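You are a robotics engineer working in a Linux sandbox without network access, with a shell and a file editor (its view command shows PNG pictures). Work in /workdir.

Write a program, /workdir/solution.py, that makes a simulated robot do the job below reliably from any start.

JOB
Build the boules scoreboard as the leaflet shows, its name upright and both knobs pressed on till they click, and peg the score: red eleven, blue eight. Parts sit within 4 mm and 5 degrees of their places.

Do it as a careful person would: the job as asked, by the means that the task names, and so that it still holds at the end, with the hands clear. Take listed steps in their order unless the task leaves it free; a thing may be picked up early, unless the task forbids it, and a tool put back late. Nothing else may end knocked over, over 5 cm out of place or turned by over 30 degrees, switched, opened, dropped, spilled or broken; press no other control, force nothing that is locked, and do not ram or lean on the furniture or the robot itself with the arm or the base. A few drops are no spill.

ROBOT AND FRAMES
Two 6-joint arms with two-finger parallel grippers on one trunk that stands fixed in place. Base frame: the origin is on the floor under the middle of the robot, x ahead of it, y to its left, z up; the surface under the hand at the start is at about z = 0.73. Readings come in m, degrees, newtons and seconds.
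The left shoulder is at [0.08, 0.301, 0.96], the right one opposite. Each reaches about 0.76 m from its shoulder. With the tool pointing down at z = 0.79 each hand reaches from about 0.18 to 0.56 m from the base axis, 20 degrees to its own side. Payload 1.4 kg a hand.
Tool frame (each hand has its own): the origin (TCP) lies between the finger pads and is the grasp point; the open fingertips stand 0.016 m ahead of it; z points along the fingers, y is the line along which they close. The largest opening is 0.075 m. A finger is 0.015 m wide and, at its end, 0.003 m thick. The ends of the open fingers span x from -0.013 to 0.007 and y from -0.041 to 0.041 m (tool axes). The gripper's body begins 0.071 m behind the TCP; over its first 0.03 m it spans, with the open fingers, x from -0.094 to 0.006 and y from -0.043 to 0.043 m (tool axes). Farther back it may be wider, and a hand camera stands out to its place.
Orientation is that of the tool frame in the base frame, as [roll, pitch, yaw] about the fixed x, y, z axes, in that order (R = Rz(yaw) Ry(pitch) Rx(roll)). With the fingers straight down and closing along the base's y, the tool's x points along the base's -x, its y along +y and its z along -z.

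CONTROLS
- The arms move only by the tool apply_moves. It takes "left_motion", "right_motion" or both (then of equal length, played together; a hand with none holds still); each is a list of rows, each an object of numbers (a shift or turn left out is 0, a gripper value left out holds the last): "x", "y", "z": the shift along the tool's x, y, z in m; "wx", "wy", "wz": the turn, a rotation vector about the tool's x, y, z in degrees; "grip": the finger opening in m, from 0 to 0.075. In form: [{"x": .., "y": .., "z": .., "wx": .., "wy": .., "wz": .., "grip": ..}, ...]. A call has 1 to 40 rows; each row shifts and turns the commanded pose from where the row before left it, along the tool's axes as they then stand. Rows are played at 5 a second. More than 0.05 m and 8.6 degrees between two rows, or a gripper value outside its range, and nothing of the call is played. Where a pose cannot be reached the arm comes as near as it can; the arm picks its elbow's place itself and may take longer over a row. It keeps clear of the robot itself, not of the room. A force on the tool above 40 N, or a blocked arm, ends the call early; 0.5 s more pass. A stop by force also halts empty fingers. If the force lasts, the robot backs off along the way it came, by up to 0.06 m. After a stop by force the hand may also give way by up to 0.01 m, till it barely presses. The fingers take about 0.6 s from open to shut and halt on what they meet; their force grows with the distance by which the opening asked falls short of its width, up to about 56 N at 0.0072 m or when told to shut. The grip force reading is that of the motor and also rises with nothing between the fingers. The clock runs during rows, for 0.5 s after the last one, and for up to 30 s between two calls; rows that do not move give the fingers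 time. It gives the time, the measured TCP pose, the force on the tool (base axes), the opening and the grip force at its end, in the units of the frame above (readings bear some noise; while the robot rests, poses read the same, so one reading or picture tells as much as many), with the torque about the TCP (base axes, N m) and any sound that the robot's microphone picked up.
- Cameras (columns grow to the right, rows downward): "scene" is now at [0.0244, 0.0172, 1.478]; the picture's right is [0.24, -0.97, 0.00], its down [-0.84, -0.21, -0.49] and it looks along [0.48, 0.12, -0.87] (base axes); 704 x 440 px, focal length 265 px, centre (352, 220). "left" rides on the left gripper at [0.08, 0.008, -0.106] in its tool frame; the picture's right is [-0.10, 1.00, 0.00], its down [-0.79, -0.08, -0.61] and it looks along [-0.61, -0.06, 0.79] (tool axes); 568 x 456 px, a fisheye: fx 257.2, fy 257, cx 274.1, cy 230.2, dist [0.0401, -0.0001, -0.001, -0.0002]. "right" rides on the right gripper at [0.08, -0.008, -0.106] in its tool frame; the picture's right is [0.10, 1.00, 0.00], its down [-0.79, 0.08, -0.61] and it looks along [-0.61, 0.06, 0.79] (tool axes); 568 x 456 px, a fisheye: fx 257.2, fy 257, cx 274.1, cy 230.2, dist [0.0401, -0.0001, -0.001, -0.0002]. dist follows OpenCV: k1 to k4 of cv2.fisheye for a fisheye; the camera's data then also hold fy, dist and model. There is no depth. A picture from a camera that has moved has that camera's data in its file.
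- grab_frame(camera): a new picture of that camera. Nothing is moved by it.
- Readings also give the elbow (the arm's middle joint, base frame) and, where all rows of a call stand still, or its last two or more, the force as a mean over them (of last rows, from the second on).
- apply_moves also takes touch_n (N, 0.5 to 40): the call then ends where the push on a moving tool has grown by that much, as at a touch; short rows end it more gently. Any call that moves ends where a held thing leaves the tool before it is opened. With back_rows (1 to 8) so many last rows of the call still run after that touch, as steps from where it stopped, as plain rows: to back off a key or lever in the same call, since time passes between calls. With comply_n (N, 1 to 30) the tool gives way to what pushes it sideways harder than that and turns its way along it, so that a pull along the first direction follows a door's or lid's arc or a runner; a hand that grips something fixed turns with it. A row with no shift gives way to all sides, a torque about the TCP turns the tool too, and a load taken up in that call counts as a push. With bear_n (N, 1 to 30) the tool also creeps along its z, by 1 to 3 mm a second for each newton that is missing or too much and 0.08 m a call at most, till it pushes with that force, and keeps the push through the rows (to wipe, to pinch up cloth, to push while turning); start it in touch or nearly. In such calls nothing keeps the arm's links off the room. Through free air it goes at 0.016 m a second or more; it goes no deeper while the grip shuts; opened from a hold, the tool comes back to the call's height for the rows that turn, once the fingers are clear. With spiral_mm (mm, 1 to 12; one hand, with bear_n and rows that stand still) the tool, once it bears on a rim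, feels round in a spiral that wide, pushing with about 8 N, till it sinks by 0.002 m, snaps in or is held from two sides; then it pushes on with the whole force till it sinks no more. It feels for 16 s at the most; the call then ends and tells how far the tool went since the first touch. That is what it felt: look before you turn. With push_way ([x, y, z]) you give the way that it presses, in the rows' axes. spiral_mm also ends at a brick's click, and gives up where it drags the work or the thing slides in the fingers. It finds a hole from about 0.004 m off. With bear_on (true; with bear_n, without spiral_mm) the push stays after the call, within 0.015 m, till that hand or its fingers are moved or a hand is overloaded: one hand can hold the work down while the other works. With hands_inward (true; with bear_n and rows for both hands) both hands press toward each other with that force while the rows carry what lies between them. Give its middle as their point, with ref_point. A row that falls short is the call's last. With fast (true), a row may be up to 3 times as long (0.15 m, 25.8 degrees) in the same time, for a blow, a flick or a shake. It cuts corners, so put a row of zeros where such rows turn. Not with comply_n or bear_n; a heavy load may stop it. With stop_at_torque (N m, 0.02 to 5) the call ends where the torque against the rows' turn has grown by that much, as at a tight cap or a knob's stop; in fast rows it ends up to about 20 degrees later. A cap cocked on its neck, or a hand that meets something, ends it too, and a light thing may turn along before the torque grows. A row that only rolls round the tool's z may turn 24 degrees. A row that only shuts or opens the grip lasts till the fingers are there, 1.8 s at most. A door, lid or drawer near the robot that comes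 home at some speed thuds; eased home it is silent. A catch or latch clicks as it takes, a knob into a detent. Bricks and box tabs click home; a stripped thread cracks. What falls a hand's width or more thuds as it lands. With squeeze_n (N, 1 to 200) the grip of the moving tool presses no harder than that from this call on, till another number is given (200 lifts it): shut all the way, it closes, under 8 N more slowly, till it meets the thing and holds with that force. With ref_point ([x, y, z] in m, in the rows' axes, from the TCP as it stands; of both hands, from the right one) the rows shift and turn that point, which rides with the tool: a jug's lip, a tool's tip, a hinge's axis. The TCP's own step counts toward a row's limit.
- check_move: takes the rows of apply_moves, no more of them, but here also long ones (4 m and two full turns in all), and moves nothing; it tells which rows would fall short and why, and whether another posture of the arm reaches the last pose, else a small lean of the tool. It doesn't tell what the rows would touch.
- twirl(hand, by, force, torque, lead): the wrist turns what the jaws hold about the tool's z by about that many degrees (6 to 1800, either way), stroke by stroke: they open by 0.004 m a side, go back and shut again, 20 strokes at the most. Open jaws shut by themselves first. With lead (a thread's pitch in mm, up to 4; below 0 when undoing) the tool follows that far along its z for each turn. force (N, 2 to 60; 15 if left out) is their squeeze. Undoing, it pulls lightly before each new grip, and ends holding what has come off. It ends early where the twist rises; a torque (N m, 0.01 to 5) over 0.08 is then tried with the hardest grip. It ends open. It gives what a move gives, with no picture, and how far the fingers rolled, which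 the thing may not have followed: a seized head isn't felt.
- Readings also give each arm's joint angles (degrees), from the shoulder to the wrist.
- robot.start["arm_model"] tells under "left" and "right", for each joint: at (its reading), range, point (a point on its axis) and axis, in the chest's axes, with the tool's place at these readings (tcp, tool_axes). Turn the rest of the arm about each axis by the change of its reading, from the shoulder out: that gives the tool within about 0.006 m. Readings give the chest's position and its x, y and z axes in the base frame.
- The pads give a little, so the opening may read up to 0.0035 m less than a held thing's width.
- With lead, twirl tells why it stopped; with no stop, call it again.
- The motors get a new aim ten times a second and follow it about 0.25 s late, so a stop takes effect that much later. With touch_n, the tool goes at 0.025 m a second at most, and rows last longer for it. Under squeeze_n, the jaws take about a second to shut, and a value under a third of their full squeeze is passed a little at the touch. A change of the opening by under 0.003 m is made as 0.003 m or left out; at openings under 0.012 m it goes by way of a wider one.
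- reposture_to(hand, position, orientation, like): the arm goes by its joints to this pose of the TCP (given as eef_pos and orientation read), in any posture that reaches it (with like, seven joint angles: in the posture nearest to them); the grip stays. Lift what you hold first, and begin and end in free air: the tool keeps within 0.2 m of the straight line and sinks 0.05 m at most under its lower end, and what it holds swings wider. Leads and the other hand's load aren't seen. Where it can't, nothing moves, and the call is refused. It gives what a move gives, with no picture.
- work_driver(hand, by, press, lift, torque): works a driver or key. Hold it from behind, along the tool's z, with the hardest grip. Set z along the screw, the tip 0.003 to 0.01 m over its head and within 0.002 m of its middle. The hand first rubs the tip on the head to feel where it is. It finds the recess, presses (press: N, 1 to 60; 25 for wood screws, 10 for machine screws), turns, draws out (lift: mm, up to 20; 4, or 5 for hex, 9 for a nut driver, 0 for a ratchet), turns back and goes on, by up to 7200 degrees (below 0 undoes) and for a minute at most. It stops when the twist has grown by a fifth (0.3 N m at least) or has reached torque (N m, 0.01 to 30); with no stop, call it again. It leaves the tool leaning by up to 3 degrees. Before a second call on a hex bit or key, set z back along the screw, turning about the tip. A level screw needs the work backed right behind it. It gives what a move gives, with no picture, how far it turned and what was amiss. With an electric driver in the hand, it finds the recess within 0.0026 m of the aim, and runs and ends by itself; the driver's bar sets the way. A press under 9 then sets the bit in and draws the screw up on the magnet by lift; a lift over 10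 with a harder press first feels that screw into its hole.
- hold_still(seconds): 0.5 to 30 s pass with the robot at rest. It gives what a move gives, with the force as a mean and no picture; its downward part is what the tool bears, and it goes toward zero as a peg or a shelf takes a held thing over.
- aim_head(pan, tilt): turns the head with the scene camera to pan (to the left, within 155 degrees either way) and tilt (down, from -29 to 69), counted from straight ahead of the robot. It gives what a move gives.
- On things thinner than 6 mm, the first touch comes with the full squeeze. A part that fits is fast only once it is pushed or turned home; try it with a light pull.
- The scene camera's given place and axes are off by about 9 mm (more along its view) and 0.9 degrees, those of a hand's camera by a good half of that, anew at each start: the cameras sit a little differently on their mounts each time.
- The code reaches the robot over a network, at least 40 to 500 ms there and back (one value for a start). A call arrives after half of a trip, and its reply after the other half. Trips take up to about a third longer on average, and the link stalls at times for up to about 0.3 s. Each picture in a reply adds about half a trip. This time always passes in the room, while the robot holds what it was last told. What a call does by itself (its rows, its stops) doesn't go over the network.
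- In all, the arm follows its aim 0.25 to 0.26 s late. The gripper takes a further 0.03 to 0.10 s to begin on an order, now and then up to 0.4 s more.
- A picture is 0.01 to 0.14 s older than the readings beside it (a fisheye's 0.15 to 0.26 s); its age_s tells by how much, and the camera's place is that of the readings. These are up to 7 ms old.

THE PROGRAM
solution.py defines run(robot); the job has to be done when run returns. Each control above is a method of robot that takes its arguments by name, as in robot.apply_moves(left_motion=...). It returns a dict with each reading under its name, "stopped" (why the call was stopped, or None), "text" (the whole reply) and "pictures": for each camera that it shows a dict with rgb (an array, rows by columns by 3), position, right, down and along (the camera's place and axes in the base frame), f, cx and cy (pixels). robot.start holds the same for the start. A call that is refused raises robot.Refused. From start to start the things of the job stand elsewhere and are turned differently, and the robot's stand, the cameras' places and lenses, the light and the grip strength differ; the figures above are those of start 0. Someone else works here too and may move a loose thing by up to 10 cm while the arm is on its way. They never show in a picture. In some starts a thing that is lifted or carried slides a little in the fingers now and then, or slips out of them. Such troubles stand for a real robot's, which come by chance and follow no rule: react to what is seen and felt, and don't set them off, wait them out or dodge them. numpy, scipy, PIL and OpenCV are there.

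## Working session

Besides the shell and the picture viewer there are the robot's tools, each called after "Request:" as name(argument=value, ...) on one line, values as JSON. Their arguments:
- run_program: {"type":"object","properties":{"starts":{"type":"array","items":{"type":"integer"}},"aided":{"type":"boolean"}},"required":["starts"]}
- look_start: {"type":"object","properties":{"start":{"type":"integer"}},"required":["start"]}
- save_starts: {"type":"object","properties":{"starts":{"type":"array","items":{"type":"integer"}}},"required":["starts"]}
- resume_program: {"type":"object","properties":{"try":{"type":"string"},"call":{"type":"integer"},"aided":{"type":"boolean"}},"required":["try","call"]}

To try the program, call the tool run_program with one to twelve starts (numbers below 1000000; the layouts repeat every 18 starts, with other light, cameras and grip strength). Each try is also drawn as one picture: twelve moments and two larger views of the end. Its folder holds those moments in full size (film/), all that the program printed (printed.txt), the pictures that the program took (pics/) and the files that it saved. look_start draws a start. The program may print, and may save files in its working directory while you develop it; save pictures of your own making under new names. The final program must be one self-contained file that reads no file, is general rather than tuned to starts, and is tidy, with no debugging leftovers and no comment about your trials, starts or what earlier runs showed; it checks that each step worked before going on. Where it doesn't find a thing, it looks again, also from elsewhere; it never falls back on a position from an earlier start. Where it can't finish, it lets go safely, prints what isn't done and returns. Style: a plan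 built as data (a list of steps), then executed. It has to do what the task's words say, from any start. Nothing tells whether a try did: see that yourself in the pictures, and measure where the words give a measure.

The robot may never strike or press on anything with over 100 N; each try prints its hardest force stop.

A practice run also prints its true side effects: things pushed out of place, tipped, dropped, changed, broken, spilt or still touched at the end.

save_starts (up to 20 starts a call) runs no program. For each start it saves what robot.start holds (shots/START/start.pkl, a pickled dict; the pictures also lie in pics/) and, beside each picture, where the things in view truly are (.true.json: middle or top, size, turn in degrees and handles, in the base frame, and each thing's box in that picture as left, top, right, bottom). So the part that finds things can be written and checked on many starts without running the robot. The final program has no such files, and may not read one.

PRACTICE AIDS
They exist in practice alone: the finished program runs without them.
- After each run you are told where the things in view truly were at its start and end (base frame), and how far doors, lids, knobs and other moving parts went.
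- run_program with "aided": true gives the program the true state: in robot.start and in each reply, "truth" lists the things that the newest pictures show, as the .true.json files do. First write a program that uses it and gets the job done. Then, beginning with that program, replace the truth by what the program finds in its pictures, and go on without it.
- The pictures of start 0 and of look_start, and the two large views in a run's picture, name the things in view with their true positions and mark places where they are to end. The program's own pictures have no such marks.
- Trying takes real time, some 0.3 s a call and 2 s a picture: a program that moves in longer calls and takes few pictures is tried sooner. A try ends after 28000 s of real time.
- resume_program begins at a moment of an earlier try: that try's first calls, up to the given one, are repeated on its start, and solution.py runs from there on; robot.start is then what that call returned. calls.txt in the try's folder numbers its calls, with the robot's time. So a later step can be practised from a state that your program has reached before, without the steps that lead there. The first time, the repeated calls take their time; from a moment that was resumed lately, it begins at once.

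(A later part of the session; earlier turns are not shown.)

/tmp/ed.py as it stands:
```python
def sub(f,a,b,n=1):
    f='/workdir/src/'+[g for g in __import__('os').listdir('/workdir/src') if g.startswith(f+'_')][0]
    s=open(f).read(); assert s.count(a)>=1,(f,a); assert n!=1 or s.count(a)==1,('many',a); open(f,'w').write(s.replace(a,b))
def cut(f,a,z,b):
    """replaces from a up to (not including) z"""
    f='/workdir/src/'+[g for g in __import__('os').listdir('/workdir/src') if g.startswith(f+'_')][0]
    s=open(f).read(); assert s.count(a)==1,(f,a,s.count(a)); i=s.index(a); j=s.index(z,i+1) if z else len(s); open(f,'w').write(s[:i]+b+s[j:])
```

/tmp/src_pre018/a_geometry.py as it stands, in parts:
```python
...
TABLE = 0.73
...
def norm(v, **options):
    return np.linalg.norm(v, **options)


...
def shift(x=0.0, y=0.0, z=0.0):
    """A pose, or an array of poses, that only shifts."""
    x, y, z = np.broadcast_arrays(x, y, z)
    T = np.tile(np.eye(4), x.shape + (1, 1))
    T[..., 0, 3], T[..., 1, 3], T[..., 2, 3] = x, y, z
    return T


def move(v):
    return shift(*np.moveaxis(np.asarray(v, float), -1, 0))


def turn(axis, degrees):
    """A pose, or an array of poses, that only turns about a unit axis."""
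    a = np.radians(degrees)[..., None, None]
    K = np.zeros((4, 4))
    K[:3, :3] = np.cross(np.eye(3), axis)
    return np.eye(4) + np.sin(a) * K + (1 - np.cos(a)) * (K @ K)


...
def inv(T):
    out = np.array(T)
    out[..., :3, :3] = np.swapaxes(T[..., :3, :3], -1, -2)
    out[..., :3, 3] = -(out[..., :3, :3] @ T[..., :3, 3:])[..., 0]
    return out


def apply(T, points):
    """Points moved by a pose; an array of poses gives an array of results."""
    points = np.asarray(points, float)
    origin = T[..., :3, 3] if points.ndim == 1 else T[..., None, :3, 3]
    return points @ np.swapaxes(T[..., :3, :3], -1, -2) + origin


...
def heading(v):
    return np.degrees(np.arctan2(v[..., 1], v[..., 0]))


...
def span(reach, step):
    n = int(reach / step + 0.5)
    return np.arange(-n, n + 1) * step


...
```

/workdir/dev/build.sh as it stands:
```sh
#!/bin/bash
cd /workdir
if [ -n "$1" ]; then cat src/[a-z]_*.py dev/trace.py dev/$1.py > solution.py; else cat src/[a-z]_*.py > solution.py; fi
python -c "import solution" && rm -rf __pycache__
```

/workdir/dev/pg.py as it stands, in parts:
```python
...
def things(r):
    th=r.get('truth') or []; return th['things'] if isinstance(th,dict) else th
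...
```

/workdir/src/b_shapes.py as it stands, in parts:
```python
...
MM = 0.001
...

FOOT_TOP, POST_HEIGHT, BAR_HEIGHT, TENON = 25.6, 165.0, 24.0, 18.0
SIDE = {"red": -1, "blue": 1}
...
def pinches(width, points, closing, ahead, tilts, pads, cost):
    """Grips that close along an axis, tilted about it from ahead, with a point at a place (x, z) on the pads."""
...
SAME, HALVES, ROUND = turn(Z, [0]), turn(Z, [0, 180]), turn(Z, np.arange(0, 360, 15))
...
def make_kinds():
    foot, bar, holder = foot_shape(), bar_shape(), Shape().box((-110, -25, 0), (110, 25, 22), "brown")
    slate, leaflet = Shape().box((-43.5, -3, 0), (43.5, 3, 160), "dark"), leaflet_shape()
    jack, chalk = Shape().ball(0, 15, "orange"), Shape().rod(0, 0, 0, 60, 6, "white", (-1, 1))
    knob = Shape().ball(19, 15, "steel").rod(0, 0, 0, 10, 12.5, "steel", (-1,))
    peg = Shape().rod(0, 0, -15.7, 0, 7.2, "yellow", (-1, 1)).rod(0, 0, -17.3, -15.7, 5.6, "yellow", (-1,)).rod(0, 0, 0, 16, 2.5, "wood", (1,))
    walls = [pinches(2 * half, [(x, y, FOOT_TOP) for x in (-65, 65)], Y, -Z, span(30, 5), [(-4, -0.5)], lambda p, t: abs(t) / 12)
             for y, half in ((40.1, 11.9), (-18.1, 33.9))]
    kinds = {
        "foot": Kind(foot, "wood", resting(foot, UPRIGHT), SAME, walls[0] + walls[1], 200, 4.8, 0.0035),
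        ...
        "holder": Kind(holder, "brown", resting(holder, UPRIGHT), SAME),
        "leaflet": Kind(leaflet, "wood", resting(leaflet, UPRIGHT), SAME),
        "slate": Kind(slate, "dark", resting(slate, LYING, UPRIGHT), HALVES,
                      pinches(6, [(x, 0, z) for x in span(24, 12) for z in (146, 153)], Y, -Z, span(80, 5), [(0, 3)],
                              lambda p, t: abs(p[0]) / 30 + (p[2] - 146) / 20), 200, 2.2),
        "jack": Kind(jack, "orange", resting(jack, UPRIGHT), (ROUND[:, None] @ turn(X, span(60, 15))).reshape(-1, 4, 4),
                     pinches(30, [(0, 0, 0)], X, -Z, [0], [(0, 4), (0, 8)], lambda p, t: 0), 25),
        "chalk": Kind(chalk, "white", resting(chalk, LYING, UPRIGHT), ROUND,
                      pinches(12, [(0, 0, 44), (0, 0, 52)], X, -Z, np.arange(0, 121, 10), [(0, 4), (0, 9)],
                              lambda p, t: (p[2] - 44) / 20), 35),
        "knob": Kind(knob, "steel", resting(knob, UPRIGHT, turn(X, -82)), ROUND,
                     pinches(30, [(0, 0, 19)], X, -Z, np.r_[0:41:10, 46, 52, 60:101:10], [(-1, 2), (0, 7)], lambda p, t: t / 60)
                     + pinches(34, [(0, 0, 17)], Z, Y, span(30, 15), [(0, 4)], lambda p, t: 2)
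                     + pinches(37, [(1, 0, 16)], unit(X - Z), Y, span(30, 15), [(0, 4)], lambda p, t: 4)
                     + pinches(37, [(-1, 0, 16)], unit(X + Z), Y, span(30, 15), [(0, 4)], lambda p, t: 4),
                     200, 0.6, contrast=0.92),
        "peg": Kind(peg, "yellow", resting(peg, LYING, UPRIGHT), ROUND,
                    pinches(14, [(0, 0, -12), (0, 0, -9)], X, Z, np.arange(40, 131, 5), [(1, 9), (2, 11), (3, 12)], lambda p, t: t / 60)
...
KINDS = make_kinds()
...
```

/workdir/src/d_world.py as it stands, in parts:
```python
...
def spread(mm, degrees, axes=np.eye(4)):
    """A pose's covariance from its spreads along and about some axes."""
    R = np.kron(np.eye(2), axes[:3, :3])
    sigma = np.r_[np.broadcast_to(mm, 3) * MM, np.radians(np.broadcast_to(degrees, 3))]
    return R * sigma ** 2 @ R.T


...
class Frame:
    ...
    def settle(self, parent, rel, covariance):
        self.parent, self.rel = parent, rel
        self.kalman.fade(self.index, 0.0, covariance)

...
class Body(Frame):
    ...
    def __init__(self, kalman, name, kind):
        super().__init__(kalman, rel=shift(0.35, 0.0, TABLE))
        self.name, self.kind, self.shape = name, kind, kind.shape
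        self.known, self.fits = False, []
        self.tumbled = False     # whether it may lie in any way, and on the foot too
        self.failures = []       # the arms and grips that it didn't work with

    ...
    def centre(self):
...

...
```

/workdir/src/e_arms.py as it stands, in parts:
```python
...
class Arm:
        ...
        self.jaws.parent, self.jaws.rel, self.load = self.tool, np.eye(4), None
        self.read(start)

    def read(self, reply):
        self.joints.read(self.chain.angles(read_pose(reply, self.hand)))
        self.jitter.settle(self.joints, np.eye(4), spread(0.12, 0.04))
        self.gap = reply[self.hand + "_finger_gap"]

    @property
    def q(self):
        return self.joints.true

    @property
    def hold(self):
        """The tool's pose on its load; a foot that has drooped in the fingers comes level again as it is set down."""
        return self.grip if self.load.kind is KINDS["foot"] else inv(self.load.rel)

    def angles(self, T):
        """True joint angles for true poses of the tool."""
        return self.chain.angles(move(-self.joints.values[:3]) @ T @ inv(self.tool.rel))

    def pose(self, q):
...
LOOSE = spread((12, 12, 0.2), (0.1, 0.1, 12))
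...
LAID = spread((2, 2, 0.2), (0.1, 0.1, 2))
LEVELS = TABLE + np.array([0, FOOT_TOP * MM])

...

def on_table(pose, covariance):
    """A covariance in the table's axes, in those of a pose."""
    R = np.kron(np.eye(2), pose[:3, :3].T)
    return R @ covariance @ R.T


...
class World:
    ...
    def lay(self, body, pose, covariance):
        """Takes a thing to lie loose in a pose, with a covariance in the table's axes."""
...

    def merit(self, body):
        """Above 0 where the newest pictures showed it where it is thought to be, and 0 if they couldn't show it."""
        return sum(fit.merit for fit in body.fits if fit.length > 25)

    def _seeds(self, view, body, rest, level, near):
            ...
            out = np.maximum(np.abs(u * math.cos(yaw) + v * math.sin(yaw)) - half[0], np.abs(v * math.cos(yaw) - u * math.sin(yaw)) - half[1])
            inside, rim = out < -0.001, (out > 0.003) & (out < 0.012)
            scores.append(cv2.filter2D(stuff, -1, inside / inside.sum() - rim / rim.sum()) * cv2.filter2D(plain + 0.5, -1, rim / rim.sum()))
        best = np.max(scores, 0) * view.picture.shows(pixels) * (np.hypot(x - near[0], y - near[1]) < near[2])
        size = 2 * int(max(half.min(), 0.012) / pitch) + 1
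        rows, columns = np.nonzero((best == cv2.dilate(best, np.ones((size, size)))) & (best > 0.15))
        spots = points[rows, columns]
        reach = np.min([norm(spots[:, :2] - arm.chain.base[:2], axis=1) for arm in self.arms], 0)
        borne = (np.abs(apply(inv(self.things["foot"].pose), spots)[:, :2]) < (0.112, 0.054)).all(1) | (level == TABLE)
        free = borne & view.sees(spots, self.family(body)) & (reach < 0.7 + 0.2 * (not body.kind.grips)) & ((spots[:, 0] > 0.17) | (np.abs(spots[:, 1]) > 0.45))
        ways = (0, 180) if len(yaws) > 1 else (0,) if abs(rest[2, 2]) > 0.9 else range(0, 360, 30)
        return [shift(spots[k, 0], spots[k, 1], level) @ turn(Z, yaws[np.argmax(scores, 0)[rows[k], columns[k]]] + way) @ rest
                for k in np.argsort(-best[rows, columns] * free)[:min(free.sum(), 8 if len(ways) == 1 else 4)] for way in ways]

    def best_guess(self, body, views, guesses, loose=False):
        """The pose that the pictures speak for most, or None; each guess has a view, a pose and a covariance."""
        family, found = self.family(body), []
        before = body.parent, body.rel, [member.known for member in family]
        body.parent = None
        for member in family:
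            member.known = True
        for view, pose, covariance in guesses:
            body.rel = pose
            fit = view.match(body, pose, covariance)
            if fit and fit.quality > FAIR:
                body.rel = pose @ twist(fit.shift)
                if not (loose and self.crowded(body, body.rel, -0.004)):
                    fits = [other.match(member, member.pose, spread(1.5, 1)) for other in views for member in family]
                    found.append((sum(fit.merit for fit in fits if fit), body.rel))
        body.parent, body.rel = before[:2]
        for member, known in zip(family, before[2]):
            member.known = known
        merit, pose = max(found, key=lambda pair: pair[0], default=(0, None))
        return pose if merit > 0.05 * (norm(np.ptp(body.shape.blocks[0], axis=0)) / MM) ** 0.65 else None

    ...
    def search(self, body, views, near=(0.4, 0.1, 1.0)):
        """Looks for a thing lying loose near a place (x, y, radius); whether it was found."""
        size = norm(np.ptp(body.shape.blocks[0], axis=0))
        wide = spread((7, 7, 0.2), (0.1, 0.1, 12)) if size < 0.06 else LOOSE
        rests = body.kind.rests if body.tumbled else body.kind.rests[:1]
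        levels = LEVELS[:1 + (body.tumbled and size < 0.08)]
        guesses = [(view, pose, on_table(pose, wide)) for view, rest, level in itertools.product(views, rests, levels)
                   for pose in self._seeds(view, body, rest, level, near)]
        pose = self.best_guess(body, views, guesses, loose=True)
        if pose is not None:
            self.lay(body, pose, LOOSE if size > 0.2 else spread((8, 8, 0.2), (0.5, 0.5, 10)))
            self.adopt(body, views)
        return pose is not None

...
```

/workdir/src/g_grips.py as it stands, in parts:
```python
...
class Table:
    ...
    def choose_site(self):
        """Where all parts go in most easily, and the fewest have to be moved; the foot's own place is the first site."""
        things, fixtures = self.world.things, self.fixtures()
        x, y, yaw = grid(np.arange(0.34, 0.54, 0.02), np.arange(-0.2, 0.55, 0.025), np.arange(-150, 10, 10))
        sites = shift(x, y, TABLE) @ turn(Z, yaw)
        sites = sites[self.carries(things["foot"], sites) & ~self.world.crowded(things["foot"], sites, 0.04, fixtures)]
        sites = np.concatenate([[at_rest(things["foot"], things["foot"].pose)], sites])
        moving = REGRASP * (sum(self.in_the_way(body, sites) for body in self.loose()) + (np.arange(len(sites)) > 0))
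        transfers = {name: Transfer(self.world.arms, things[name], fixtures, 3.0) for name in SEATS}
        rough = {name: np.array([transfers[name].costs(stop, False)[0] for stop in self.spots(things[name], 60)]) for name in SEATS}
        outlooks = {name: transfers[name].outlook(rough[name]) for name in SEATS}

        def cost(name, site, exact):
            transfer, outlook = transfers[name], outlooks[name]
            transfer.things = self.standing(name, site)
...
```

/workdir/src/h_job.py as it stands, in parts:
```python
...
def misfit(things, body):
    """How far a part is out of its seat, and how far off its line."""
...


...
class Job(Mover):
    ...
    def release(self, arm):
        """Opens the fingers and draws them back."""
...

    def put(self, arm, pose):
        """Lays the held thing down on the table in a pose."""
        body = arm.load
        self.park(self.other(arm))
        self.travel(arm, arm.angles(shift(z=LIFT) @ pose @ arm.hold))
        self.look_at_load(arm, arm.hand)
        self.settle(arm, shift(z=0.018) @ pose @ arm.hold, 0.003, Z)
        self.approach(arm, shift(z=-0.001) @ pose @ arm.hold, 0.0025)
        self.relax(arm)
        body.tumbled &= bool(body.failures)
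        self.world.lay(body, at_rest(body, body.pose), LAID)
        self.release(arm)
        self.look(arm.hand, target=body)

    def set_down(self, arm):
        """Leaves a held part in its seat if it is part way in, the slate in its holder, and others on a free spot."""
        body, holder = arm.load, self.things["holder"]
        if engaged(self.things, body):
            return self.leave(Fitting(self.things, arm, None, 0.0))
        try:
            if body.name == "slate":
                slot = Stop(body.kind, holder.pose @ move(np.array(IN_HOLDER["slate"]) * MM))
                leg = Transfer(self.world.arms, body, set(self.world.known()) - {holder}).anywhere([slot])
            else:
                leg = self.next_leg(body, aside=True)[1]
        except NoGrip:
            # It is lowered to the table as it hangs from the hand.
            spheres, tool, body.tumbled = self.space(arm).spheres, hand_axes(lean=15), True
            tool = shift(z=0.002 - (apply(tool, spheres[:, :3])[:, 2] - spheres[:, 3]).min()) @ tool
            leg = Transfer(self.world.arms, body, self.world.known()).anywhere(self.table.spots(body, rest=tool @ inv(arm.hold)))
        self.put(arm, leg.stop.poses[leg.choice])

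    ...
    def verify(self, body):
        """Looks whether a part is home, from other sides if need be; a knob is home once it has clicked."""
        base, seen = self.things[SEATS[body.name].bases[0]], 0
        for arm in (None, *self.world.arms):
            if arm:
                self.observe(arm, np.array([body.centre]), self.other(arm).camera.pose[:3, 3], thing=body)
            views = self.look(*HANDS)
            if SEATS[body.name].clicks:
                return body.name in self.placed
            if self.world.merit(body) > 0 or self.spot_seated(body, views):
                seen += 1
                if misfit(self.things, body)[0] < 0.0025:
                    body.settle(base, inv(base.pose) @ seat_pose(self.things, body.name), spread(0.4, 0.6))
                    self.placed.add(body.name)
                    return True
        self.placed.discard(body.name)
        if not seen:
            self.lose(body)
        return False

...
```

```bash
cd /workdir; grep -n "at_rest\|LEVELS" src/* dev/fake.py dev/fall.py | cut -c1-170; python - <<'E'
exec(open('/tmp/ed.py').read())
sub('b','''np.arange(0, 121, 10), [(0, 4), (0, 9)],
                              lambda p, t: (p[2] - 44) / 20), 35),''','''np.arange(0, 121, 10), [(0, 4), (0, 9), (2, 11.5)],
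                              lambda p, t: (p[2] - 44) / 20), 35),''')
sub('b','''FOOT_TOP, POST_HEIGHT, BAR_HEIGHT, TENON = 25.6, 165.0, 24.0, 18.0''','''FOOT_TOP, HOLDER_TOP, POST_HEIGHT, BAR_HEIGHT, TENON = 25.6, 22.0, 165.0, 24.0, 18.0''')
sub('b','(110, 25, 22), "brown")','(110, 25, HOLDER_TOP), "brown")')
cut('e','LEVELS = TABLE','def on_table(','''

''')
sub('e','''    def merit(self, body):
        """Above 0 where the newest''','''    def bases(self, body):
        """What a thing may lie on, besides the table."""
        return [self.things[name] for name in ("foot", "holder") if body.tumbled and body.size < 0.08]

    def level(self, body, points):
        """The height of what bears a thing at some places."""
        levels = np.full(np.shape(points)[:-1], TABLE)
        for base in self.bases(body):
            high = base.shape.blocks[0][1]
            levels[(np.abs(apply(inv(base.pose), points)[..., :2]) < high[:2]).all(-1)] = TABLE + high[2]
        return levels

    def at_rest(self, body):
        """The nearest pose in which a thing lies still; a round thing is spun about its axis to suit."""
        pose = move(body.centre) if body.kind is KINDS["jack"] else body.pose
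        if body.kind.twins is ROUND and abs(pose[2, 2]) < 0.9:
            pose = pose @ turn(Z, heading(pose[2, :2]) + 90)
        rest = max(body.kind.rests, key=lambda rest: rest[2, :3] @ pose[2, :3])
        R = (pose @ inv(rest))[:3, :3]
        return shift(*body.centre[:2], self.level(body, body.centre)) @ turn(Z, heading(R[:2, 0] + (R[1, 1], -R[0, 1]))) @ rest

    def merit(self, body):
        """Above 0 where the newest''')
sub('e','''        borne = (np.abs(apply(inv(self.things["foot"].pose), spots)[:, :2]) < (0.112, 0.054)).all(1) | (level == TABLE)
''','''        borne = (self.level(body, spots) == level) | (level == TABLE)
''')
sub('e','''merit > 0.05 * (norm(np.ptp(body.shape.blocks[0], axis=0)) / MM) ** 0.65''','''merit > 0.05 * (body.size / MM) ** 0.65''')
sub('e','''        size = norm(np.ptp(body.shape.blocks[0], axis=0))
        wide = spread((7, 7, 0.2), (0.1, 0.1, 12)) if size < 0.06 else LOOSE''','''        wide = spread((7, 7, 0.2), (0.1, 0.1, 12)) if body.size < 0.06 else LOOSE''')
sub('e','''        levels = LEVELS[:1 + (body.tumbled and size < 0.08)]''','''        levels = [TABLE] + [TABLE + base.shape.blocks[0][1][2] for base in self.bases(body)]''')
sub('e','LOOSE if size > 0.2 else','LOOSE if body.size > 0.2 else')
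sub('d','''        self.name, self.kind, self.shape = name, kind, kind.shape
        self.known, self.fits = False, []
        self.tumbled = False     # whether it may lie in any way, and on the foot too''','''        self.name, self.kind, self.shape = name, kind, kind.shape
        self.known, self.fits = False, []
        self.tumbled = False     # whether it may lie in any way, and not only on the table''')
sub('d','''    @property
    def seated(self):''','''    @property
    def size(self):
        return norm(np.ptp(self.shape.blocks[0], axis=0))

    @property
    def seated(self):''')
sub('g','[at_rest(things["foot"], things["foot"].pose)]','[self.world.at_rest(things["foot"])]')
sub('h','''        self.world.lay(body, at_rest(body, body.pose), LAID)
        self.release(arm)''','''        if body.name == "slate":
            body.settle(self.things["holder"], inv(self.things["holder"].pose) @ pose, spread(1.5, 1))
        else:
            self.world.lay(body, self.world.at_rest(body), LAID)
        self.release(arm)''')
sub('h','''            self.world.lay(body, at_rest(body, body.pose), LAID)
        transfer''','''            self.world.lay(body, self.world.at_rest(body), LAID)
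        transfer''')
sub('h','misfit(self.things, body)[0] < 0.0025','misfit(self.things, body)[0] < 0.003')
E
sed -n '/^LOOSE/,/^def in_pads/p' src/e_arms.py; cd dev; python fall.py chalk 0 free 10 | cut -c1-150
```

```text
src/e_arms.py:136:LEVELS = TABLE + np.array([0, FOOT_TOP * MM])
src/e_arms.py:139:def at_rest(body, pose):
src/e_arms.py:147:    level = min(LEVELS[:1 + body.tumbled], key=lambda level: abs(level + apply(rest, body.shape.middle)[2] - middle[2]))
src/e_arms.py:341:        levels = LEVELS[:1 + (body.tumbled and size < 0.08)]
src/g_grips.py:250:        sites = np.concatenate([[at_rest(things["foot"], things["foot"].pose)], sites])
src/h_job.py:280:        self.world.lay(body, at_rest(body, body.pose), LAID)
src/h_job.py:429:            self.world.lay(body, at_rest(body, body.pose), LAID)
LOOSE = spread((12, 12, 0.2), (0.1, 0.1, 12))
NUDGED = spread((4, 4, 0.1), (0.05, 0.05, 4))
LAID = spread((2, 2, 0.2), (0.1, 0.1, 2))


def on_table(pose, covariance):
    """A covariance in the table's axes, in those of a pose."""
    R = np.kron(np.eye(2), pose[:3, :3].T)
    return R @ covariance @ R.T


def in_pads(grip, mm, degrees):
0 L0 at(0.64 -0.03) on foot(336 108) hd 14 FAIL  | {'no grip takes the ': 8} 17s
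1 L7 at(0.55 -0.21) on foot(152 134) hd -174 ok cch:r cch:l | {} 9s
2 L14 at(0.59 -0.06) on foot(130 -436) hd 123 ok cch:l | {} 2s
3 L3 at(0.60 -0.23) on foot(126 100) hd -149 FAIL  | {'no grip takes the ': 8} 16s
4 L10 at(0.54 -0.21) on foot(285 97) hd -151 ok cch:r cch:r | {} 8s
5 L17 at(0.54 -0.22) on foot(132 219) hd 7 ok cch:r | {} 3s
6 L6 at(0.55 -0.30) on foot(290 300) hd 44 ok cch:r cch:r | {} 8s
7 L13 at(0.59 -0.23) on foot(360 -84) hd 152 FAIL  | {'no grip takes the ': 8} 18s
8 L2 at(0.47 -0.19) on foot(333 77) hd -58 ok cch:r cch:r | {} 8s
9 L9 at(0.49 -0.38) on foot(364 117) hd 143 ok cch:r cch:r | {} 7s
```

```bash
cd /workdir; python - <<'E'
exec(open('/tmp/ed.py').read())
sub('b','''                              lambda p, t: (p[2] - 44) / 20), 35),''','''                              lambda p, t: (p[2] - 44) / 20)
                      + pinches(60, [(0, 0, 30)], Z, Y, span(40, 10), [(1, 9)], lambda p, t: 3), 35),''')
E
cd dev; python fall.py chalk 0 free 10 0 3 7 | cut -c1-150; python fall.py chalk 0 top 4 | cut -c1-150; cd ..; dev/build.sh x1; rm -rf /tmp/src_018; cp -r src /tmp/src_018
```

```text
0 L0 at(0.64 -0.03) on foot(336 108) hd 14 FAIL  | {'no grip takes the ': 8} 21s
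3 L3 at(0.60 -0.23) on foot(126 100) hd -149 FAIL  | {'no grip takes the ': 8} 20s
7 L13 at(0.59 -0.23) on foot(360 -84) hd 152 FAIL  | {'no grip takes the ': 8} 21s
0 L0 at(0.37 0.18) on foot(51 -72) hd 67 FAIL  | {'no grip takes the ': 8} 25s
1 L7 at(0.45 -0.11) on foot(88 -2) hd -86 ok cch:r | {} 3s
2 L14 at(0.40 0.34) on foot(-61 -32) hd 158 FAIL  | {'no grip takes the ': 8} 20s
3 L3 at(0.52 -0.00) on foot(-96 20) hd -60 FAIL  | {'no grip takes the ': 8} 23s
```

Request:
run_program(starts=[49,52,37,44,46,53,65,59,58,56,60,63], aided=true)

```text
start 49: the program ran to its end; ended at 1461 s after 571 calls; force stops 0; side effects: none; picture: runs/018_start49/film.png
truly, at the start (base frame, m): scoreboard foot middle [0.563, 0.117, 0.745], turned -98.0 degrees; red score post middle [0.464, 0.451, 0.739], turned -71.0 degrees; score peg middle [0.426, -0.028, 0.737], turned -122.0 degrees; blue score post middle [0.539, 0.301, 0.739], turned -86.0 degrees; score peg middle [0.373, -0.056, 0.737], turned -108.0 degrees; slate middle [0.509, -0.095, 0.816], turned -74.0 degrees; chalk stick middle [0.532, -0.178, 0.766], turned -74.0 degrees; jack ball middle [0.547, -0.23, 0.767], turned -74.0 degrees; name bar middle [0.444, 0.116, 0.742], turned -97.0 degrees; ball knob middle [0.388, -0.218, 0.747], turned 127.0 degrees; ball knob middle [0.379, 0.048, 0.747], turned 87.0 degrees; slate holder middle [0.524, -0.148, 0.743], turned -74.0 degrees
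truly, at the end (base frame, m): scoreboard foot middle [0.47, 0.119, 0.745], turned -61.0 degrees; red score post middle [0.459, 0.184, 0.846], turned -61.0 degrees; score peg middle [0.453, 0.173, 0.876], turned -75.0 degrees; blue score post middle [0.519, 0.076, 0.846], turned -61.0 degrees; score peg middle [0.505, 0.075, 0.855], turned 30.0 degrees; slate middle [0.49, 0.129, 0.836], turned -61.0 degrees; chalk stick middle [0.46, 0.085, 0.767], turned -45.0 degrees; jack ball middle [0.435, 0.129, 0.771], turned -94.0 degrees; name bar middle [0.49, 0.13, 0.933], turned -61.0 degrees; ball knob middle [0.458, 0.187, 0.962], turned 141.0 degrees; ball knob middle [0.521, 0.073, 0.962], turned 84.0 degrees
The board is built and the score is pegged.

start 52: the program ran to its end; ended at 1542 s after 578 calls; force stops 0; side effects: none; picture: runs/018_start52/film.png
truly, at the start (base frame, m): scoreboard foot middle [0.469, 0.066, 0.745], turned 177.0 degrees; red score post middle [0.454, 0.468, 0.739], turned -120.0 degrees; score peg middle [0.351, -0.075, 0.737], turned -127.0 degrees; blue score post middle [0.503, 0.347, 0.739], turned -89.0 degrees; score peg middle [0.265, -0.093, 0.737], turned -103.0 degrees; slate middle [0.554, -0.122, 0.816], turned -104.0 degrees; chalk stick middle [0.532, -0.206, 0.766], turned -104.0 degrees; jack ball middle [0.518, -0.258, 0.767], turned -104.0 degrees; name bar middle [0.405, 0.222, 0.742], turned 41.0 degrees; ball knob middle [0.359, -0.224, 0.747], turned -80.0 degrees; ball knob middle [0.303, 0.114, 0.747], turned -97.0 degrees; slate holder middle [0.54, -0.175, 0.743], turned -104.0 degrees; scoreboard leaflet middle [0.733, 0.154, 0.863], turned -89.0 degrees
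truly, at the end (base frame, m): scoreboard foot middle [0.486, 0.076, 0.745], turned -109.0 degrees; red score post middle [0.527, 0.128, 0.846], turned -109.0 degrees; score peg middle [0.478, 0.02, 0.856], turned -111.0 degrees; blue score post middle [0.486, 0.01, 0.846], turned -109.0 degrees; score peg middle [0.515, 0.125, 0.876], turned -112.0 degrees; slate middle [0.507, 0.07, 0.836], turned -109.0 degrees; chalk stick middle [0.453, 0.061, 0.767], turned -95.0 degrees; jack ball middle [0.469, 0.109, 0.771], turned -122.0 degrees; name bar middle [0.506, 0.069, 0.933], turned 70.0 degrees; ball knob middle [0.485, 0.007, 0.962], turned -23.0 degrees; ball knob middle [0.528, 0.13, 0.962], turned -86.0 degrees
peg red 11: the first peg isn't home
The board is built and the score is pegged.

start 37: the program ran to its end; ended at 1893 s after 692 calls; force stops 0; side effects: none; picture: runs/018_start37/film.png
truly, at the start (base frame, m): scoreboard foot middle [0.491, 0.198, 0.745], turned 176.0 degrees; red score post middle [0.492, 0.458, 0.739], turned -90.0 degrees; score peg middle [0.33, -0.094, 0.737], turned -55.0 degrees; blue score post middle [0.426, 0.358, 0.739], turned -97.0 degrees; score peg middle [0.403, -0.03, 0.737], turned -103.0 degrees; slate middle [0.489, 0.002, 0.816], turned -71.0 degrees; chalk stick middle [0.517, -0.08, 0.766], turned -71.0 degrees; jack ball middle [0.534, -0.131, 0.767], turned -71.0 degrees; name bar middle [0.316, 0.121, 0.742], turned 101.0 degrees; ball knob middle [0.446, 0.099, 0.747], turned 117.0 degrees; ball knob middle [0.463, -0.2, 0.747], turned 147.0 degrees; slate holder middle [0.506, -0.05, 0.743], turned -71.0 degrees
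truly, at the end (base frame, m): scoreboard foot middle [0.489, 0.205, 0.745], turned 178.0 degrees; red score post middle [0.55, 0.181, 0.846], turned 178.0 degrees; score peg middle [0.543, 0.192, 0.876], turned -179.0 degrees; blue score post middle [0.427, 0.185, 0.846], turned 178.0 degrees; score peg middle [0.434, 0.199, 0.855], turned -175.0 degrees; slate middle [0.487, 0.183, 0.836], turned -1.0 degrees; chalk stick middle [0.465, 0.232, 0.767], turned -152.0 degrees; jack ball middle [0.515, 0.23, 0.771], turned 1.0 degrees; name bar middle [0.489, 0.183, 0.933], turned 179.0 degrees; ball knob middle [0.424, 0.185, 0.962], turned 73.0 degrees; ball knob middle [0.553, 0.181, 0.962], turned -173.0 degrees
stand the chalk in its hole: out of reach
The board is built and the score is pegged.

start 44: the program ran to its end; ended at 1731 s after 590 calls; force stops 0; side effects: none; picture: runs/018_start44/film.png
truly, at the start (base frame, m): scoreboard foot middle [0.442, 0.182, 0.745], turned 75.0 degrees; red score post middle [0.389, 0.49, 0.739], turned -85.0 degrees; score peg middle [0.333, 0.03, 0.737], turned -92.0 degrees; blue score post middle [0.402, 0.397, 0.739], turned -91.0 degrees; score peg middle [0.205, -0.065, 0.737], turned -58.0 degrees; slate middle [0.547, -0.043, 0.816], turned -116.0 degrees; chalk stick middle [0.509, -0.121, 0.766], turned -116.0 degrees; jack ball middle [0.485, -0.17, 0.767], turned -116.0 degrees; name bar middle [0.272, 0.131, 0.742], turned -90.0 degrees; ball knob middle [0.214, 0.191, 0.747], turned 154.0 degrees; ball knob middle [0.372, -0.199, 0.747], turned 115.0 degrees; slate holder middle [0.523, -0.093, 0.743], turned -116.0 degrees; scoreboard leaflet middle [0.645, 0.26, 0.863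], turned -92.0 degrees
truly, at the end (base frame, m): scoreboard foot middle [0.4, -0.013, 0.745], turned -121.0 degrees; red score post middle [0.45, 0.029, 0.846], turned -121.0 degrees; score peg middle [0.438, 0.028, 0.877], turned -124.0 degrees; blue score post middle [0.387, -0.078, 0.846], turned -121.0 degrees; score peg middle [0.205, -0.065, 0.737], turned -58.0 degrees; slate middle [0.418, -0.026, 0.836], turned -121.0 degrees; chalk stick middle [0.364, -0.022, 0.767], turned -166.0 degrees; jack ball middle [0.39, 0.021, 0.771], turned -92.0 degrees; name bar middle [0.419, -0.025, 0.933], turned -121.0 degrees; ball knob middle [0.385, -0.081, 0.962], turned 153.0 degrees; ball knob middle [0.452, 0.031, 0.962], turned 156.0 degrees
lay the jack on its ring: the jack won't go in
peg blue 8: no grip takes the second peg to its place
peg blue 8: no grip takes the second peg to its place
peg blue 8: no grip takes the second peg to its place
peg blue 8: no grip takes the second peg to its place
peg blue 8: no grip takes the second peg to its place
peg blue 8: no grip takes the second peg to its place
peg blue 8: no grip takes the second peg to its place
peg blue 8: no grip takes the second peg to its place
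Not done: peg blue 8; look the board over

start 46: the program ran to its end; ended at 1482 s after 595 calls; force stops 0; side effects: none; picture: runs/018_start46/film.png
truly, at the start (base frame, m): scoreboard foot middle [0.481, 0.152, 0.745], turned 64.0 degrees; red score post middle [0.424, 0.455, 0.739], turned -61.0 degrees; score peg middle [0.3, -0.103, 0.737], turned -94.0 degrees; blue score post middle [0.434, 0.333, 0.739], turned -89.0 degrees; score peg middle [0.368, -0.106, 0.737], turned -98.0 degrees; slate middle [0.564, -0.1, 0.816], turned -74.0 degrees; chalk stick middle [0.588, -0.183, 0.766], turned -74.0 degrees; jack ball middle [0.603, -0.235, 0.767], turned -74.0 degrees; name bar middle [0.317, 0.185, 0.742], turned -93.0 degrees; ball knob middle [0.436, -0.157, 0.747], turned 161.0 degrees; ball knob middle [0.376, -0.273, 0.747], turned -60.0 degrees; slate holder middle [0.579, -0.153, 0.743], turned -74.0 degrees
truly, at the end (base frame, m): scoreboard foot middle [0.406, 0.051, 0.745], turned -101.0 degrees; red score post middle [0.439, 0.108, 0.846], turned -101.0 degrees; score peg middle [0.428, 0.103, 0.877], turned -104.0 degrees; blue score post middle [0.416, -0.014, 0.846], turned -101.0 degrees; score peg middle [0.407, -0.005, 0.855], turned -93.0 degrees; slate middle [0.427, 0.046, 0.836], turned -101.0 degrees; chalk stick middle [0.376, 0.031, 0.767], turned -55.0 degrees; jack ball middle [0.385, 0.08, 0.771], turned -71.0 degrees; name bar middle [0.428, 0.048, 0.933], turned -101.0 degrees; ball knob middle [0.416, -0.017, 0.962], turned -179.0 degrees; ball knob middle [0.44, 0.111, 0.962], turned 5.0 degrees
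peg blue 8: the second peg isn't home
The board is built and the score is pegged.

start 53: the program ran to its end; ended at 2008 s after 752 calls; force stops 0; side effects: none; picture: runs/018_start53/film.png
truly, at the start (base frame, m): scoreboard foot middle [0.494, 0.115, 0.745], turned 101.0 degrees; red score post middle [0.402, 0.391, 0.739], turned -71.0 degrees; score peg middle [0.323, -0.134, 0.737], turned -117.0 degrees; blue score post middle [0.414, 0.286, 0.739], turned -94.0 degrees; score peg middle [0.251, -0.202, 0.737], turned -118.0 degrees; slate middle [0.482, -0.173, 0.816], turned -99.0 degrees; chalk stick middle [0.468, -0.259, 0.766], turned -99.0 degrees; jack ball middle [0.459, -0.313, 0.767], turned -99.0 degrees; name bar middle [0.376, 0.008, 0.742], turned -83.0 degrees; ball knob middle [0.581, -0.154, 0.747], turned -10.0 degrees; ball knob middle [0.253, -0.035, 0.747], turned -105.0 degrees; slate holder middle [0.473, -0.228, 0.743], turned -99.0 degrees
truly, at the end (base frame, m): scoreboard foot middle [0.416, 0.004, 0.745], turned -121.0 degrees; red score post middle [0.467, 0.046, 0.846], turned -121.0 degrees; score peg middle [0.399, -0.048, 0.855], turned -114.0 degrees; blue score post middle [0.404, -0.06, 0.846], turned -121.0 degrees; score peg middle [0.454, 0.045, 0.876], turned -120.0 degrees; slate middle [0.436, -0.006, 0.836], turned -121.0 degrees; chalk stick middle [0.395, -0.016, 0.786], turned -105.0 degrees; jack ball middle [0.407, 0.039, 0.771], turned 48.0 degrees; name bar middle [0.435, -0.007, 0.933], turned -121.0 degrees; ball knob middle [0.468, 0.049, 0.962], turned 33.0 degrees; ball knob middle [0.402, -0.063, 0.962], turned -151.0 degrees
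stand the chalk in its hole: the chalk won't go in
stand the chalk in its hole: no grip takes the chalk to its place
stand the chalk in its hole: the chalk isn't where it was
The board is built and the score is pegged.

start 65: the program ran to its end; ended at 1546 s after 509 calls; force stops 0; side effects: score blue post on the floor; score slate on the floor; picture: runs/018_start65/film.png
truly, at the start (base frame, m): scoreboard foot middle [0.537, 0.209, 0.745], turned -111.0 degrees; red score post middle [0.44, 0.488, 0.739], turned -99.0 degrees; score peg middle [0.357, 0.066, 0.737], turned -121.0 degrees; blue score post middle [0.444, 0.389, 0.739], turned -84.0 degrees; score peg middle [0.387, -0.111, 0.737], turned -61.0 degrees; slate middle [0.557, -0.043, 0.816], turned -101.0 degrees; chalk stick middle [0.539, -0.128, 0.766], turned -101.0 degrees; jack ball middle [0.528, -0.181, 0.767], turned -101.0 degrees; name bar middle [0.408, 0.067, 0.742], turned 91.0 degrees; ball knob middle [0.691, 0.012, 0.747], turned -165.0 degrees; ball knob middle [0.386, 0.216, 0.747], turned 154.0 degrees; slate holder middle [0.546, -0.097, 0.743], turned -101.0 degrees
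truly, at the end (base frame, m): scoreboard foot middle [0.34, 0.663, 0.776], turned -88.0 degrees; red score post middle [0.243, 0.719, 0.728], turned -87.0 degrees; score peg middle [0.357, 0.066, 0.737], turned -121.0 degrees; score peg middle [0.387, -0.111, 0.737], turned -61.0 degrees; chalk stick middle [0.538, -0.128, 0.766], turned -101.0 degrees; jack ball middle [0.528, -0.181, 0.767], turned -101.0 degrees; name bar middle [0.326, 0.68, 0.742], turned -88.0 degrees; ball knob middle [0.691, 0.012, 0.747], turned -165.0 degrees; ball knob middle [0.357, -0.06, 0.747], turned 116.0 degrees
make room for the board: no grip moves the blue post
slide the slate between the posts: no grip takes the slate to its place
slide the slate between the posts: stopped in row 6 (right hand): the held thing left the tool; the commanded pose is now the measured one
slide the slate between the posts: the slate slipped out
slide the slate between the posts: the slate isn't home
slide the slate between the posts: the slate isn't where it was
know where all parts are: stopped in row 7 (left hand): the held thing left the tool; the commanded pose is now the measured one
slide the slate between the posts: no grip takes the slate to its place
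slide the slate between the posts: no grip takes the slate to its place
know where all parts are: no clear way
slide the slate between the posts: no grip takes the slate to its place
Not done: slide the slate between the posts; put the name bar on, upright; press the left knob on till it clicks; press the right knob on till it clicks; stand the chalk in its hole; lay the jack on its ring; peg red 11; peg blue 8; look the board over

start 59: the program ran to its end; ended at 1276 s after 532 calls; force stops 0; side effects: none; picture: runs/018_start59/film.png
truly, at the start (base frame, m): scoreboard foot middle [0.416, 0.458, 0.745], turned -42.0 degrees; red score post middle [0.125, 0.656, 0.739], turned -71.0 degrees; score peg middle [0.41, 0.17, 0.737], turned -16.0 degrees; blue score post middle [0.201, 0.554, 0.739], turned -54.0 degrees; score peg middle [0.418, 0.098, 0.737], turned -10.0 degrees; slate middle [0.559, 0.304, 0.816], turned -45.0 degrees; chalk stick middle [0.62, 0.243, 0.766], turned -45.0 degrees; jack ball middle [0.658, 0.204, 0.767], turned -45.0 degrees; name bar middle [0.348, 0.295, 0.742], turned -66.0 degrees; ball knob middle [0.456, 0.226, 0.747], turned 141.0 degrees; ball knob middle [0.656, 0.483, 0.747], turned -155.0 degrees; slate holder middle [0.598, 0.265, 0.743], turned -45.0 degrees
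truly, at the end (base frame, m): scoreboard foot middle [0.343, 0.442, 0.745], turned -3.0 degrees; red score post middle [0.282, 0.467, 0.846], turned -3.0 degrees; score peg middle [0.289, 0.457, 0.877], turned -2.0 degrees; blue score post middle [0.406, 0.461, 0.846], turned -3.0 degrees; score peg middle [0.398, 0.451, 0.856], turned -3.0 degrees; slate middle [0.343, 0.464, 0.836], turned -3.0 degrees; chalk stick middle [0.366, 0.415, 0.767], turned 12.0 degrees; jack ball middle [0.317, 0.418, 0.771], turned -160.0 degrees; name bar middle [0.344, 0.464, 0.933], turned -3.0 degrees; ball knob middle [0.279, 0.468, 0.962], turned -159.0 degrees; ball knob middle [0.409, 0.461, 0.962], turned -162.0 degrees; scoreboard leaflet middle [0.458, 0.701, 0.863], turned -46.0 degrees
The board is built and the score is pegged.

start 58: the program ran to its end; ended at 3130 s after 1012 calls; force stops 0; side effects: none; picture: runs/018_start58/film.png
truly, at the start (base frame, m): scoreboard foot middle [0.422, 0.125, 0.745], turned -103.0 degrees; red score post middle [0.483, 0.415, 0.739], turned -116.0 degrees; score peg middle [0.354, -0.039, 0.737], turned -106.0 degrees; blue score post middle [0.438, 0.293, 0.739], turned -86.0 degrees; score peg middle [0.242, -0.122, 0.737], turned -69.0 degrees; slate middle [0.495, -0.077, 0.816], turned -87.0 degrees; chalk stick middle [0.5, -0.164, 0.766], turned -87.0 degrees; jack ball middle [0.503, -0.217, 0.767], turned -87.0 degrees; name bar middle [0.242, 0.002, 0.742], turned 49.0 degrees; ball knob middle [0.365, -0.235, 0.747], turned 69.0 degrees; ball knob middle [0.206, -0.192, 0.747], turned 73.0 degrees; slate holder middle [0.498, -0.132, 0.743], turned -87.0 degrees; scoreboard leaflet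 middle [0.671, 0.075, 0.863], turned -87.0 degrees
truly, at the end (base frame, m): scoreboard foot middle [0.339, 0.053, 0.782], turned -157.0 degrees; red score post middle [0.431, -0.02, 0.754], turned -160.0 degrees; blue score post middle [0.324, -0.064, 0.754], turned -155.0 degrees; score peg middle [0.242, -0.122, 0.737], turned -69.0 degrees; slate middle [0.396, -0.06, 0.741], turned -156.0 degrees; chalk stick middle [0.504, -0.162, 0.766], turned -89.0 degrees; jack ball middle [0.505, -0.216, 0.767], turned -89.0 degrees; name bar middle [0.405, -0.331, 0.742], turned -5.0 degrees; ball knob middle [0.365, -0.235, 0.747], turned 69.0 degrees; ball knob middle [0.206, -0.192, 0.747], turned 73.0 degrees
slide the slate between the posts: the slate isn't home
slide the slate between the posts: the slate isn't home
slide the slate between the posts: the slate isn't home
slide the slate between the posts: the slate isn't where it was
slide the slate between the posts: the first peg isn't where it was
know where all parts are: can't find the first peg
know where all parts are: can't find the first peg
know where all parts are: can't find the first peg
know where all parts are: can't find the first peg
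know where all parts are: can't find the first peg
know where all parts are: no clear way
know where all parts are: no clear way
Not done: know where all parts are; slide the slate between the posts; put the name bar on, upright; press the left knob on till it clicks; press the right knob on till it clicks; stand the chalk in its hole; lay the jack on its ring; peg red 11; peg blue 8; look the board over

start 56: the program ran to its end; ended at 2023 s after 739 calls; force stops 0; side effects: none; picture: runs/018_start56/film.png
truly, at the start (base frame, m): scoreboard foot middle [0.412, 0.149, 0.745], turned -94.0 degrees; red score post middle [0.504, 0.474, 0.739], turned -101.0 degrees; score peg middle [0.328, -0.08, 0.737], turned -84.0 degrees; blue score post middle [0.36, 0.351, 0.739], turned -110.0 degrees; score peg middle [0.393, -0.162, 0.737], turned -110.0 degrees; slate middle [0.489, -0.061, 0.816], turned -88.0 degrees; chalk stick middle [0.492, -0.148, 0.766], turned -88.0 degrees; jack ball middle [0.493, -0.202, 0.767], turned -88.0 degrees; name bar middle [0.282, 0.174, 0.742], turned 108.0 degrees; ball knob middle [0.532, 0.06, 0.747], turned -18.0 degrees; ball knob middle [0.421, -0.028, 0.747], turned -78.0 degrees
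truly, at the end (base frame, m): scoreboard foot middle [0.465, 0.198, 0.745], turned -148.0 degrees; red score post middle [0.529, 0.212, 0.846], turned -148.0 degrees; score peg middle [0.424, 0.159, 0.855], turned -143.0 degrees; blue score post middle [0.424, 0.147, 0.846], turned -148.0 degrees; score peg middle [0.518, 0.219, 0.876], turned -148.0 degrees; slate middle [0.478, 0.18, 0.836], turned 32.0 degrees; chalk stick middle [0.43, 0.207, 0.767], turned -118.0 degrees; jack ball middle [0.472, 0.233, 0.771], turned -13.0 degrees; name bar middle [0.477, 0.18, 0.933], turned -148.0 degrees; ball knob middle [0.532, 0.214, 0.962], turned -2.0 degrees; ball knob middle [0.422, 0.145, 0.962], turned -45.0 degrees
stand the chalk in its hole: the chalk won't go in
peg blue 8: the second peg isn't home
The board is built and the score is pegged.

start 60: the program ran to its end; ended at 1783 s after 673 calls; force stops 0; side effects: none; picture: runs/018_start60/film.png
truly, at the start (base frame, m): scoreboard foot middle [0.419, 0.119, 0.745], turned 139.0 degrees; red score post middle [0.336, 0.374, 0.739], turned -98.0 degrees; score peg middle [0.25, -0.105, 0.737], turned -76.0 degrees; blue score post middle [0.379, 0.285, 0.739], turned -90.0 degrees; score peg middle [0.211, -0.156, 0.737], turned -127.0 degrees; slate middle [0.516, -0.145, 0.816], turned -107.0 degrees; chalk stick middle [0.49, -0.228, 0.766], turned -107.0 degrees; jack ball middle [0.474, -0.279, 0.767], turned -107.0 degrees; name bar middle [0.347, -0.158, 0.742], turned -65.0 degrees; ball knob middle [0.509, -0.352, 0.747], turned -132.0 degrees; ball knob middle [0.198, 0.162, 0.747], turned 0.0 degrees; slate holder middle [0.5, -0.197, 0.743], turned -107.0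 degrees
truly, at the end (base frame, m): scoreboard foot middle [0.409, 0.132, 0.745], turned -147.0 degrees; red score post middle [0.473, 0.147, 0.846], turned -147.0 degrees; score peg middle [0.462, 0.152, 0.876], turned -146.0 degrees; blue score post middle [0.369, 0.08, 0.846], turned -147.0 degrees; score peg middle [0.369, 0.092, 0.855], turned -142.0 degrees; slate middle [0.42, 0.113, 0.836], turned -146.0 degrees; chalk stick middle [0.374, 0.14, 0.767], turned -87.0 degrees; jack ball middle [0.416, 0.167, 0.771], turned 22.0 degrees; name bar middle [0.422, 0.114, 0.933], turned 34.0 degrees; ball knob middle [0.476, 0.149, 0.962], turned -101.0 degrees; ball knob middle [0.366, 0.078, 0.962], turned 2.0 degrees
slide the slate between the posts: the slate isn't home
The board is built and the score is pegged.

start 63: the program ran to its end; ended at 1612 s after 544 calls; force stops 0; side effects: none; picture: runs/018_start63/film.png
truly, at the start (base frame, m): scoreboard foot middle [0.382, 0.001, 0.745], turned -91.0 degrees; red score post middle [0.387, 0.334, 0.739], turned -95.0 degrees; score peg middle [0.261, -0.171, 0.737], turned -89.0 degrees; blue score post middle [0.334, 0.249, 0.739], turned -86.0 degrees; score peg middle [0.255, -0.212, 0.737], turned -88.0 degrees; slate middle [0.547, -0.216, 0.816], turned -119.0 degrees; chalk stick middle [0.505, -0.292, 0.766], turned -119.0 degrees; jack ball middle [0.479, -0.339, 0.767], turned -119.0 degrees; name bar middle [0.43, 0.18, 0.742], turned 174.0 degrees; ball knob middle [0.239, -0.119, 0.747], turned -152.0 degrees; ball knob middle [0.32, -0.188, 0.747], turned 132.0 degrees; slate holder middle [0.52, -0.264, 0.743], turned -119.0 degrees
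truly, at the end (base frame, m): scoreboard foot middle [0.45, 0.001, 0.745], turned -100.0 degrees; red score post middle [0.482, 0.059, 0.846], turned -100.0 degrees; score peg middle [0.452, -0.054, 0.855], turned -91.0 degrees; blue score post middle [0.461, -0.063, 0.846], turned -100.0 degrees; score peg middle [0.471, 0.054, 0.877], turned -103.0 degrees; slate middle [0.472, -0.001, 0.836], turned -100.0 degrees; chalk stick middle [0.42, -0.02, 0.767], turned -85.0 degrees; jack ball middle [0.429, 0.03, 0.771], turned 29.0 degrees; name bar middle [0.471, -0.002, 0.933], turned 80.0 degrees; ball knob middle [0.483, 0.062, 0.962], turned -117.0 degrees; ball knob middle [0.461, -0.066, 0.962], turned 124.0 degrees
The board is built and the score is pegged.
```

```bash
cd /workdir; grep -n "insert slate" runs/018_start58/trace.txt runs/018_start60/trace.txt runs/018_start65/trace.txt | cut -c1-140; cat dev/tr
```

```text
runs/018_start58/trace.txt:193: 226  584 1065    insert slate short 20 strength 15
runs/018_start58/trace.txt:240: 281  722 1233    insert slate short 20 strength 13
runs/018_start58/trace.txt:268: 308  783 1300    insert slate short 20 strength 15
runs/018_start60/trace.txt:131: 142  371  818    insert slate short 30 strength 13
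runs/018_start60/trace.txt:176: 194  500  987    insert slate short 30 strength 12
runs/018_start65/trace.txt:238: 275  692 1137    insert slate short 45 strength 10
#!/bin/bash
# tr run from to ; L=1 keeps the fit lists
awk -v a=${2:-0} -v b=${3:-99999} '($1+0>=a && $1+0<=b)' /workdir/runs/$1/trace.txt | grep -v 'joints allow' | grep -v 'REPLY None ..stops so far' | sed -E 's/^ *([0-9]+) +[0-9]+ +[0-9]+ +/\1 /; s/\[ +/[/g; s/([0-9.]) +/\1 /g; s/ +\]/]/g; s/-0\. /0 /g; s/\. / /g; s/\.\]/]/g; s/glide miss/gl/; s/settle ([0-9]) miss/se\1/' | if [ -z "$L" ]; then sed -E '/ look /s/ [a-z]{4} [0-9!/]+//g; s/ trim .*//'; else cat; fi | cut -c1-${W:-200}
```

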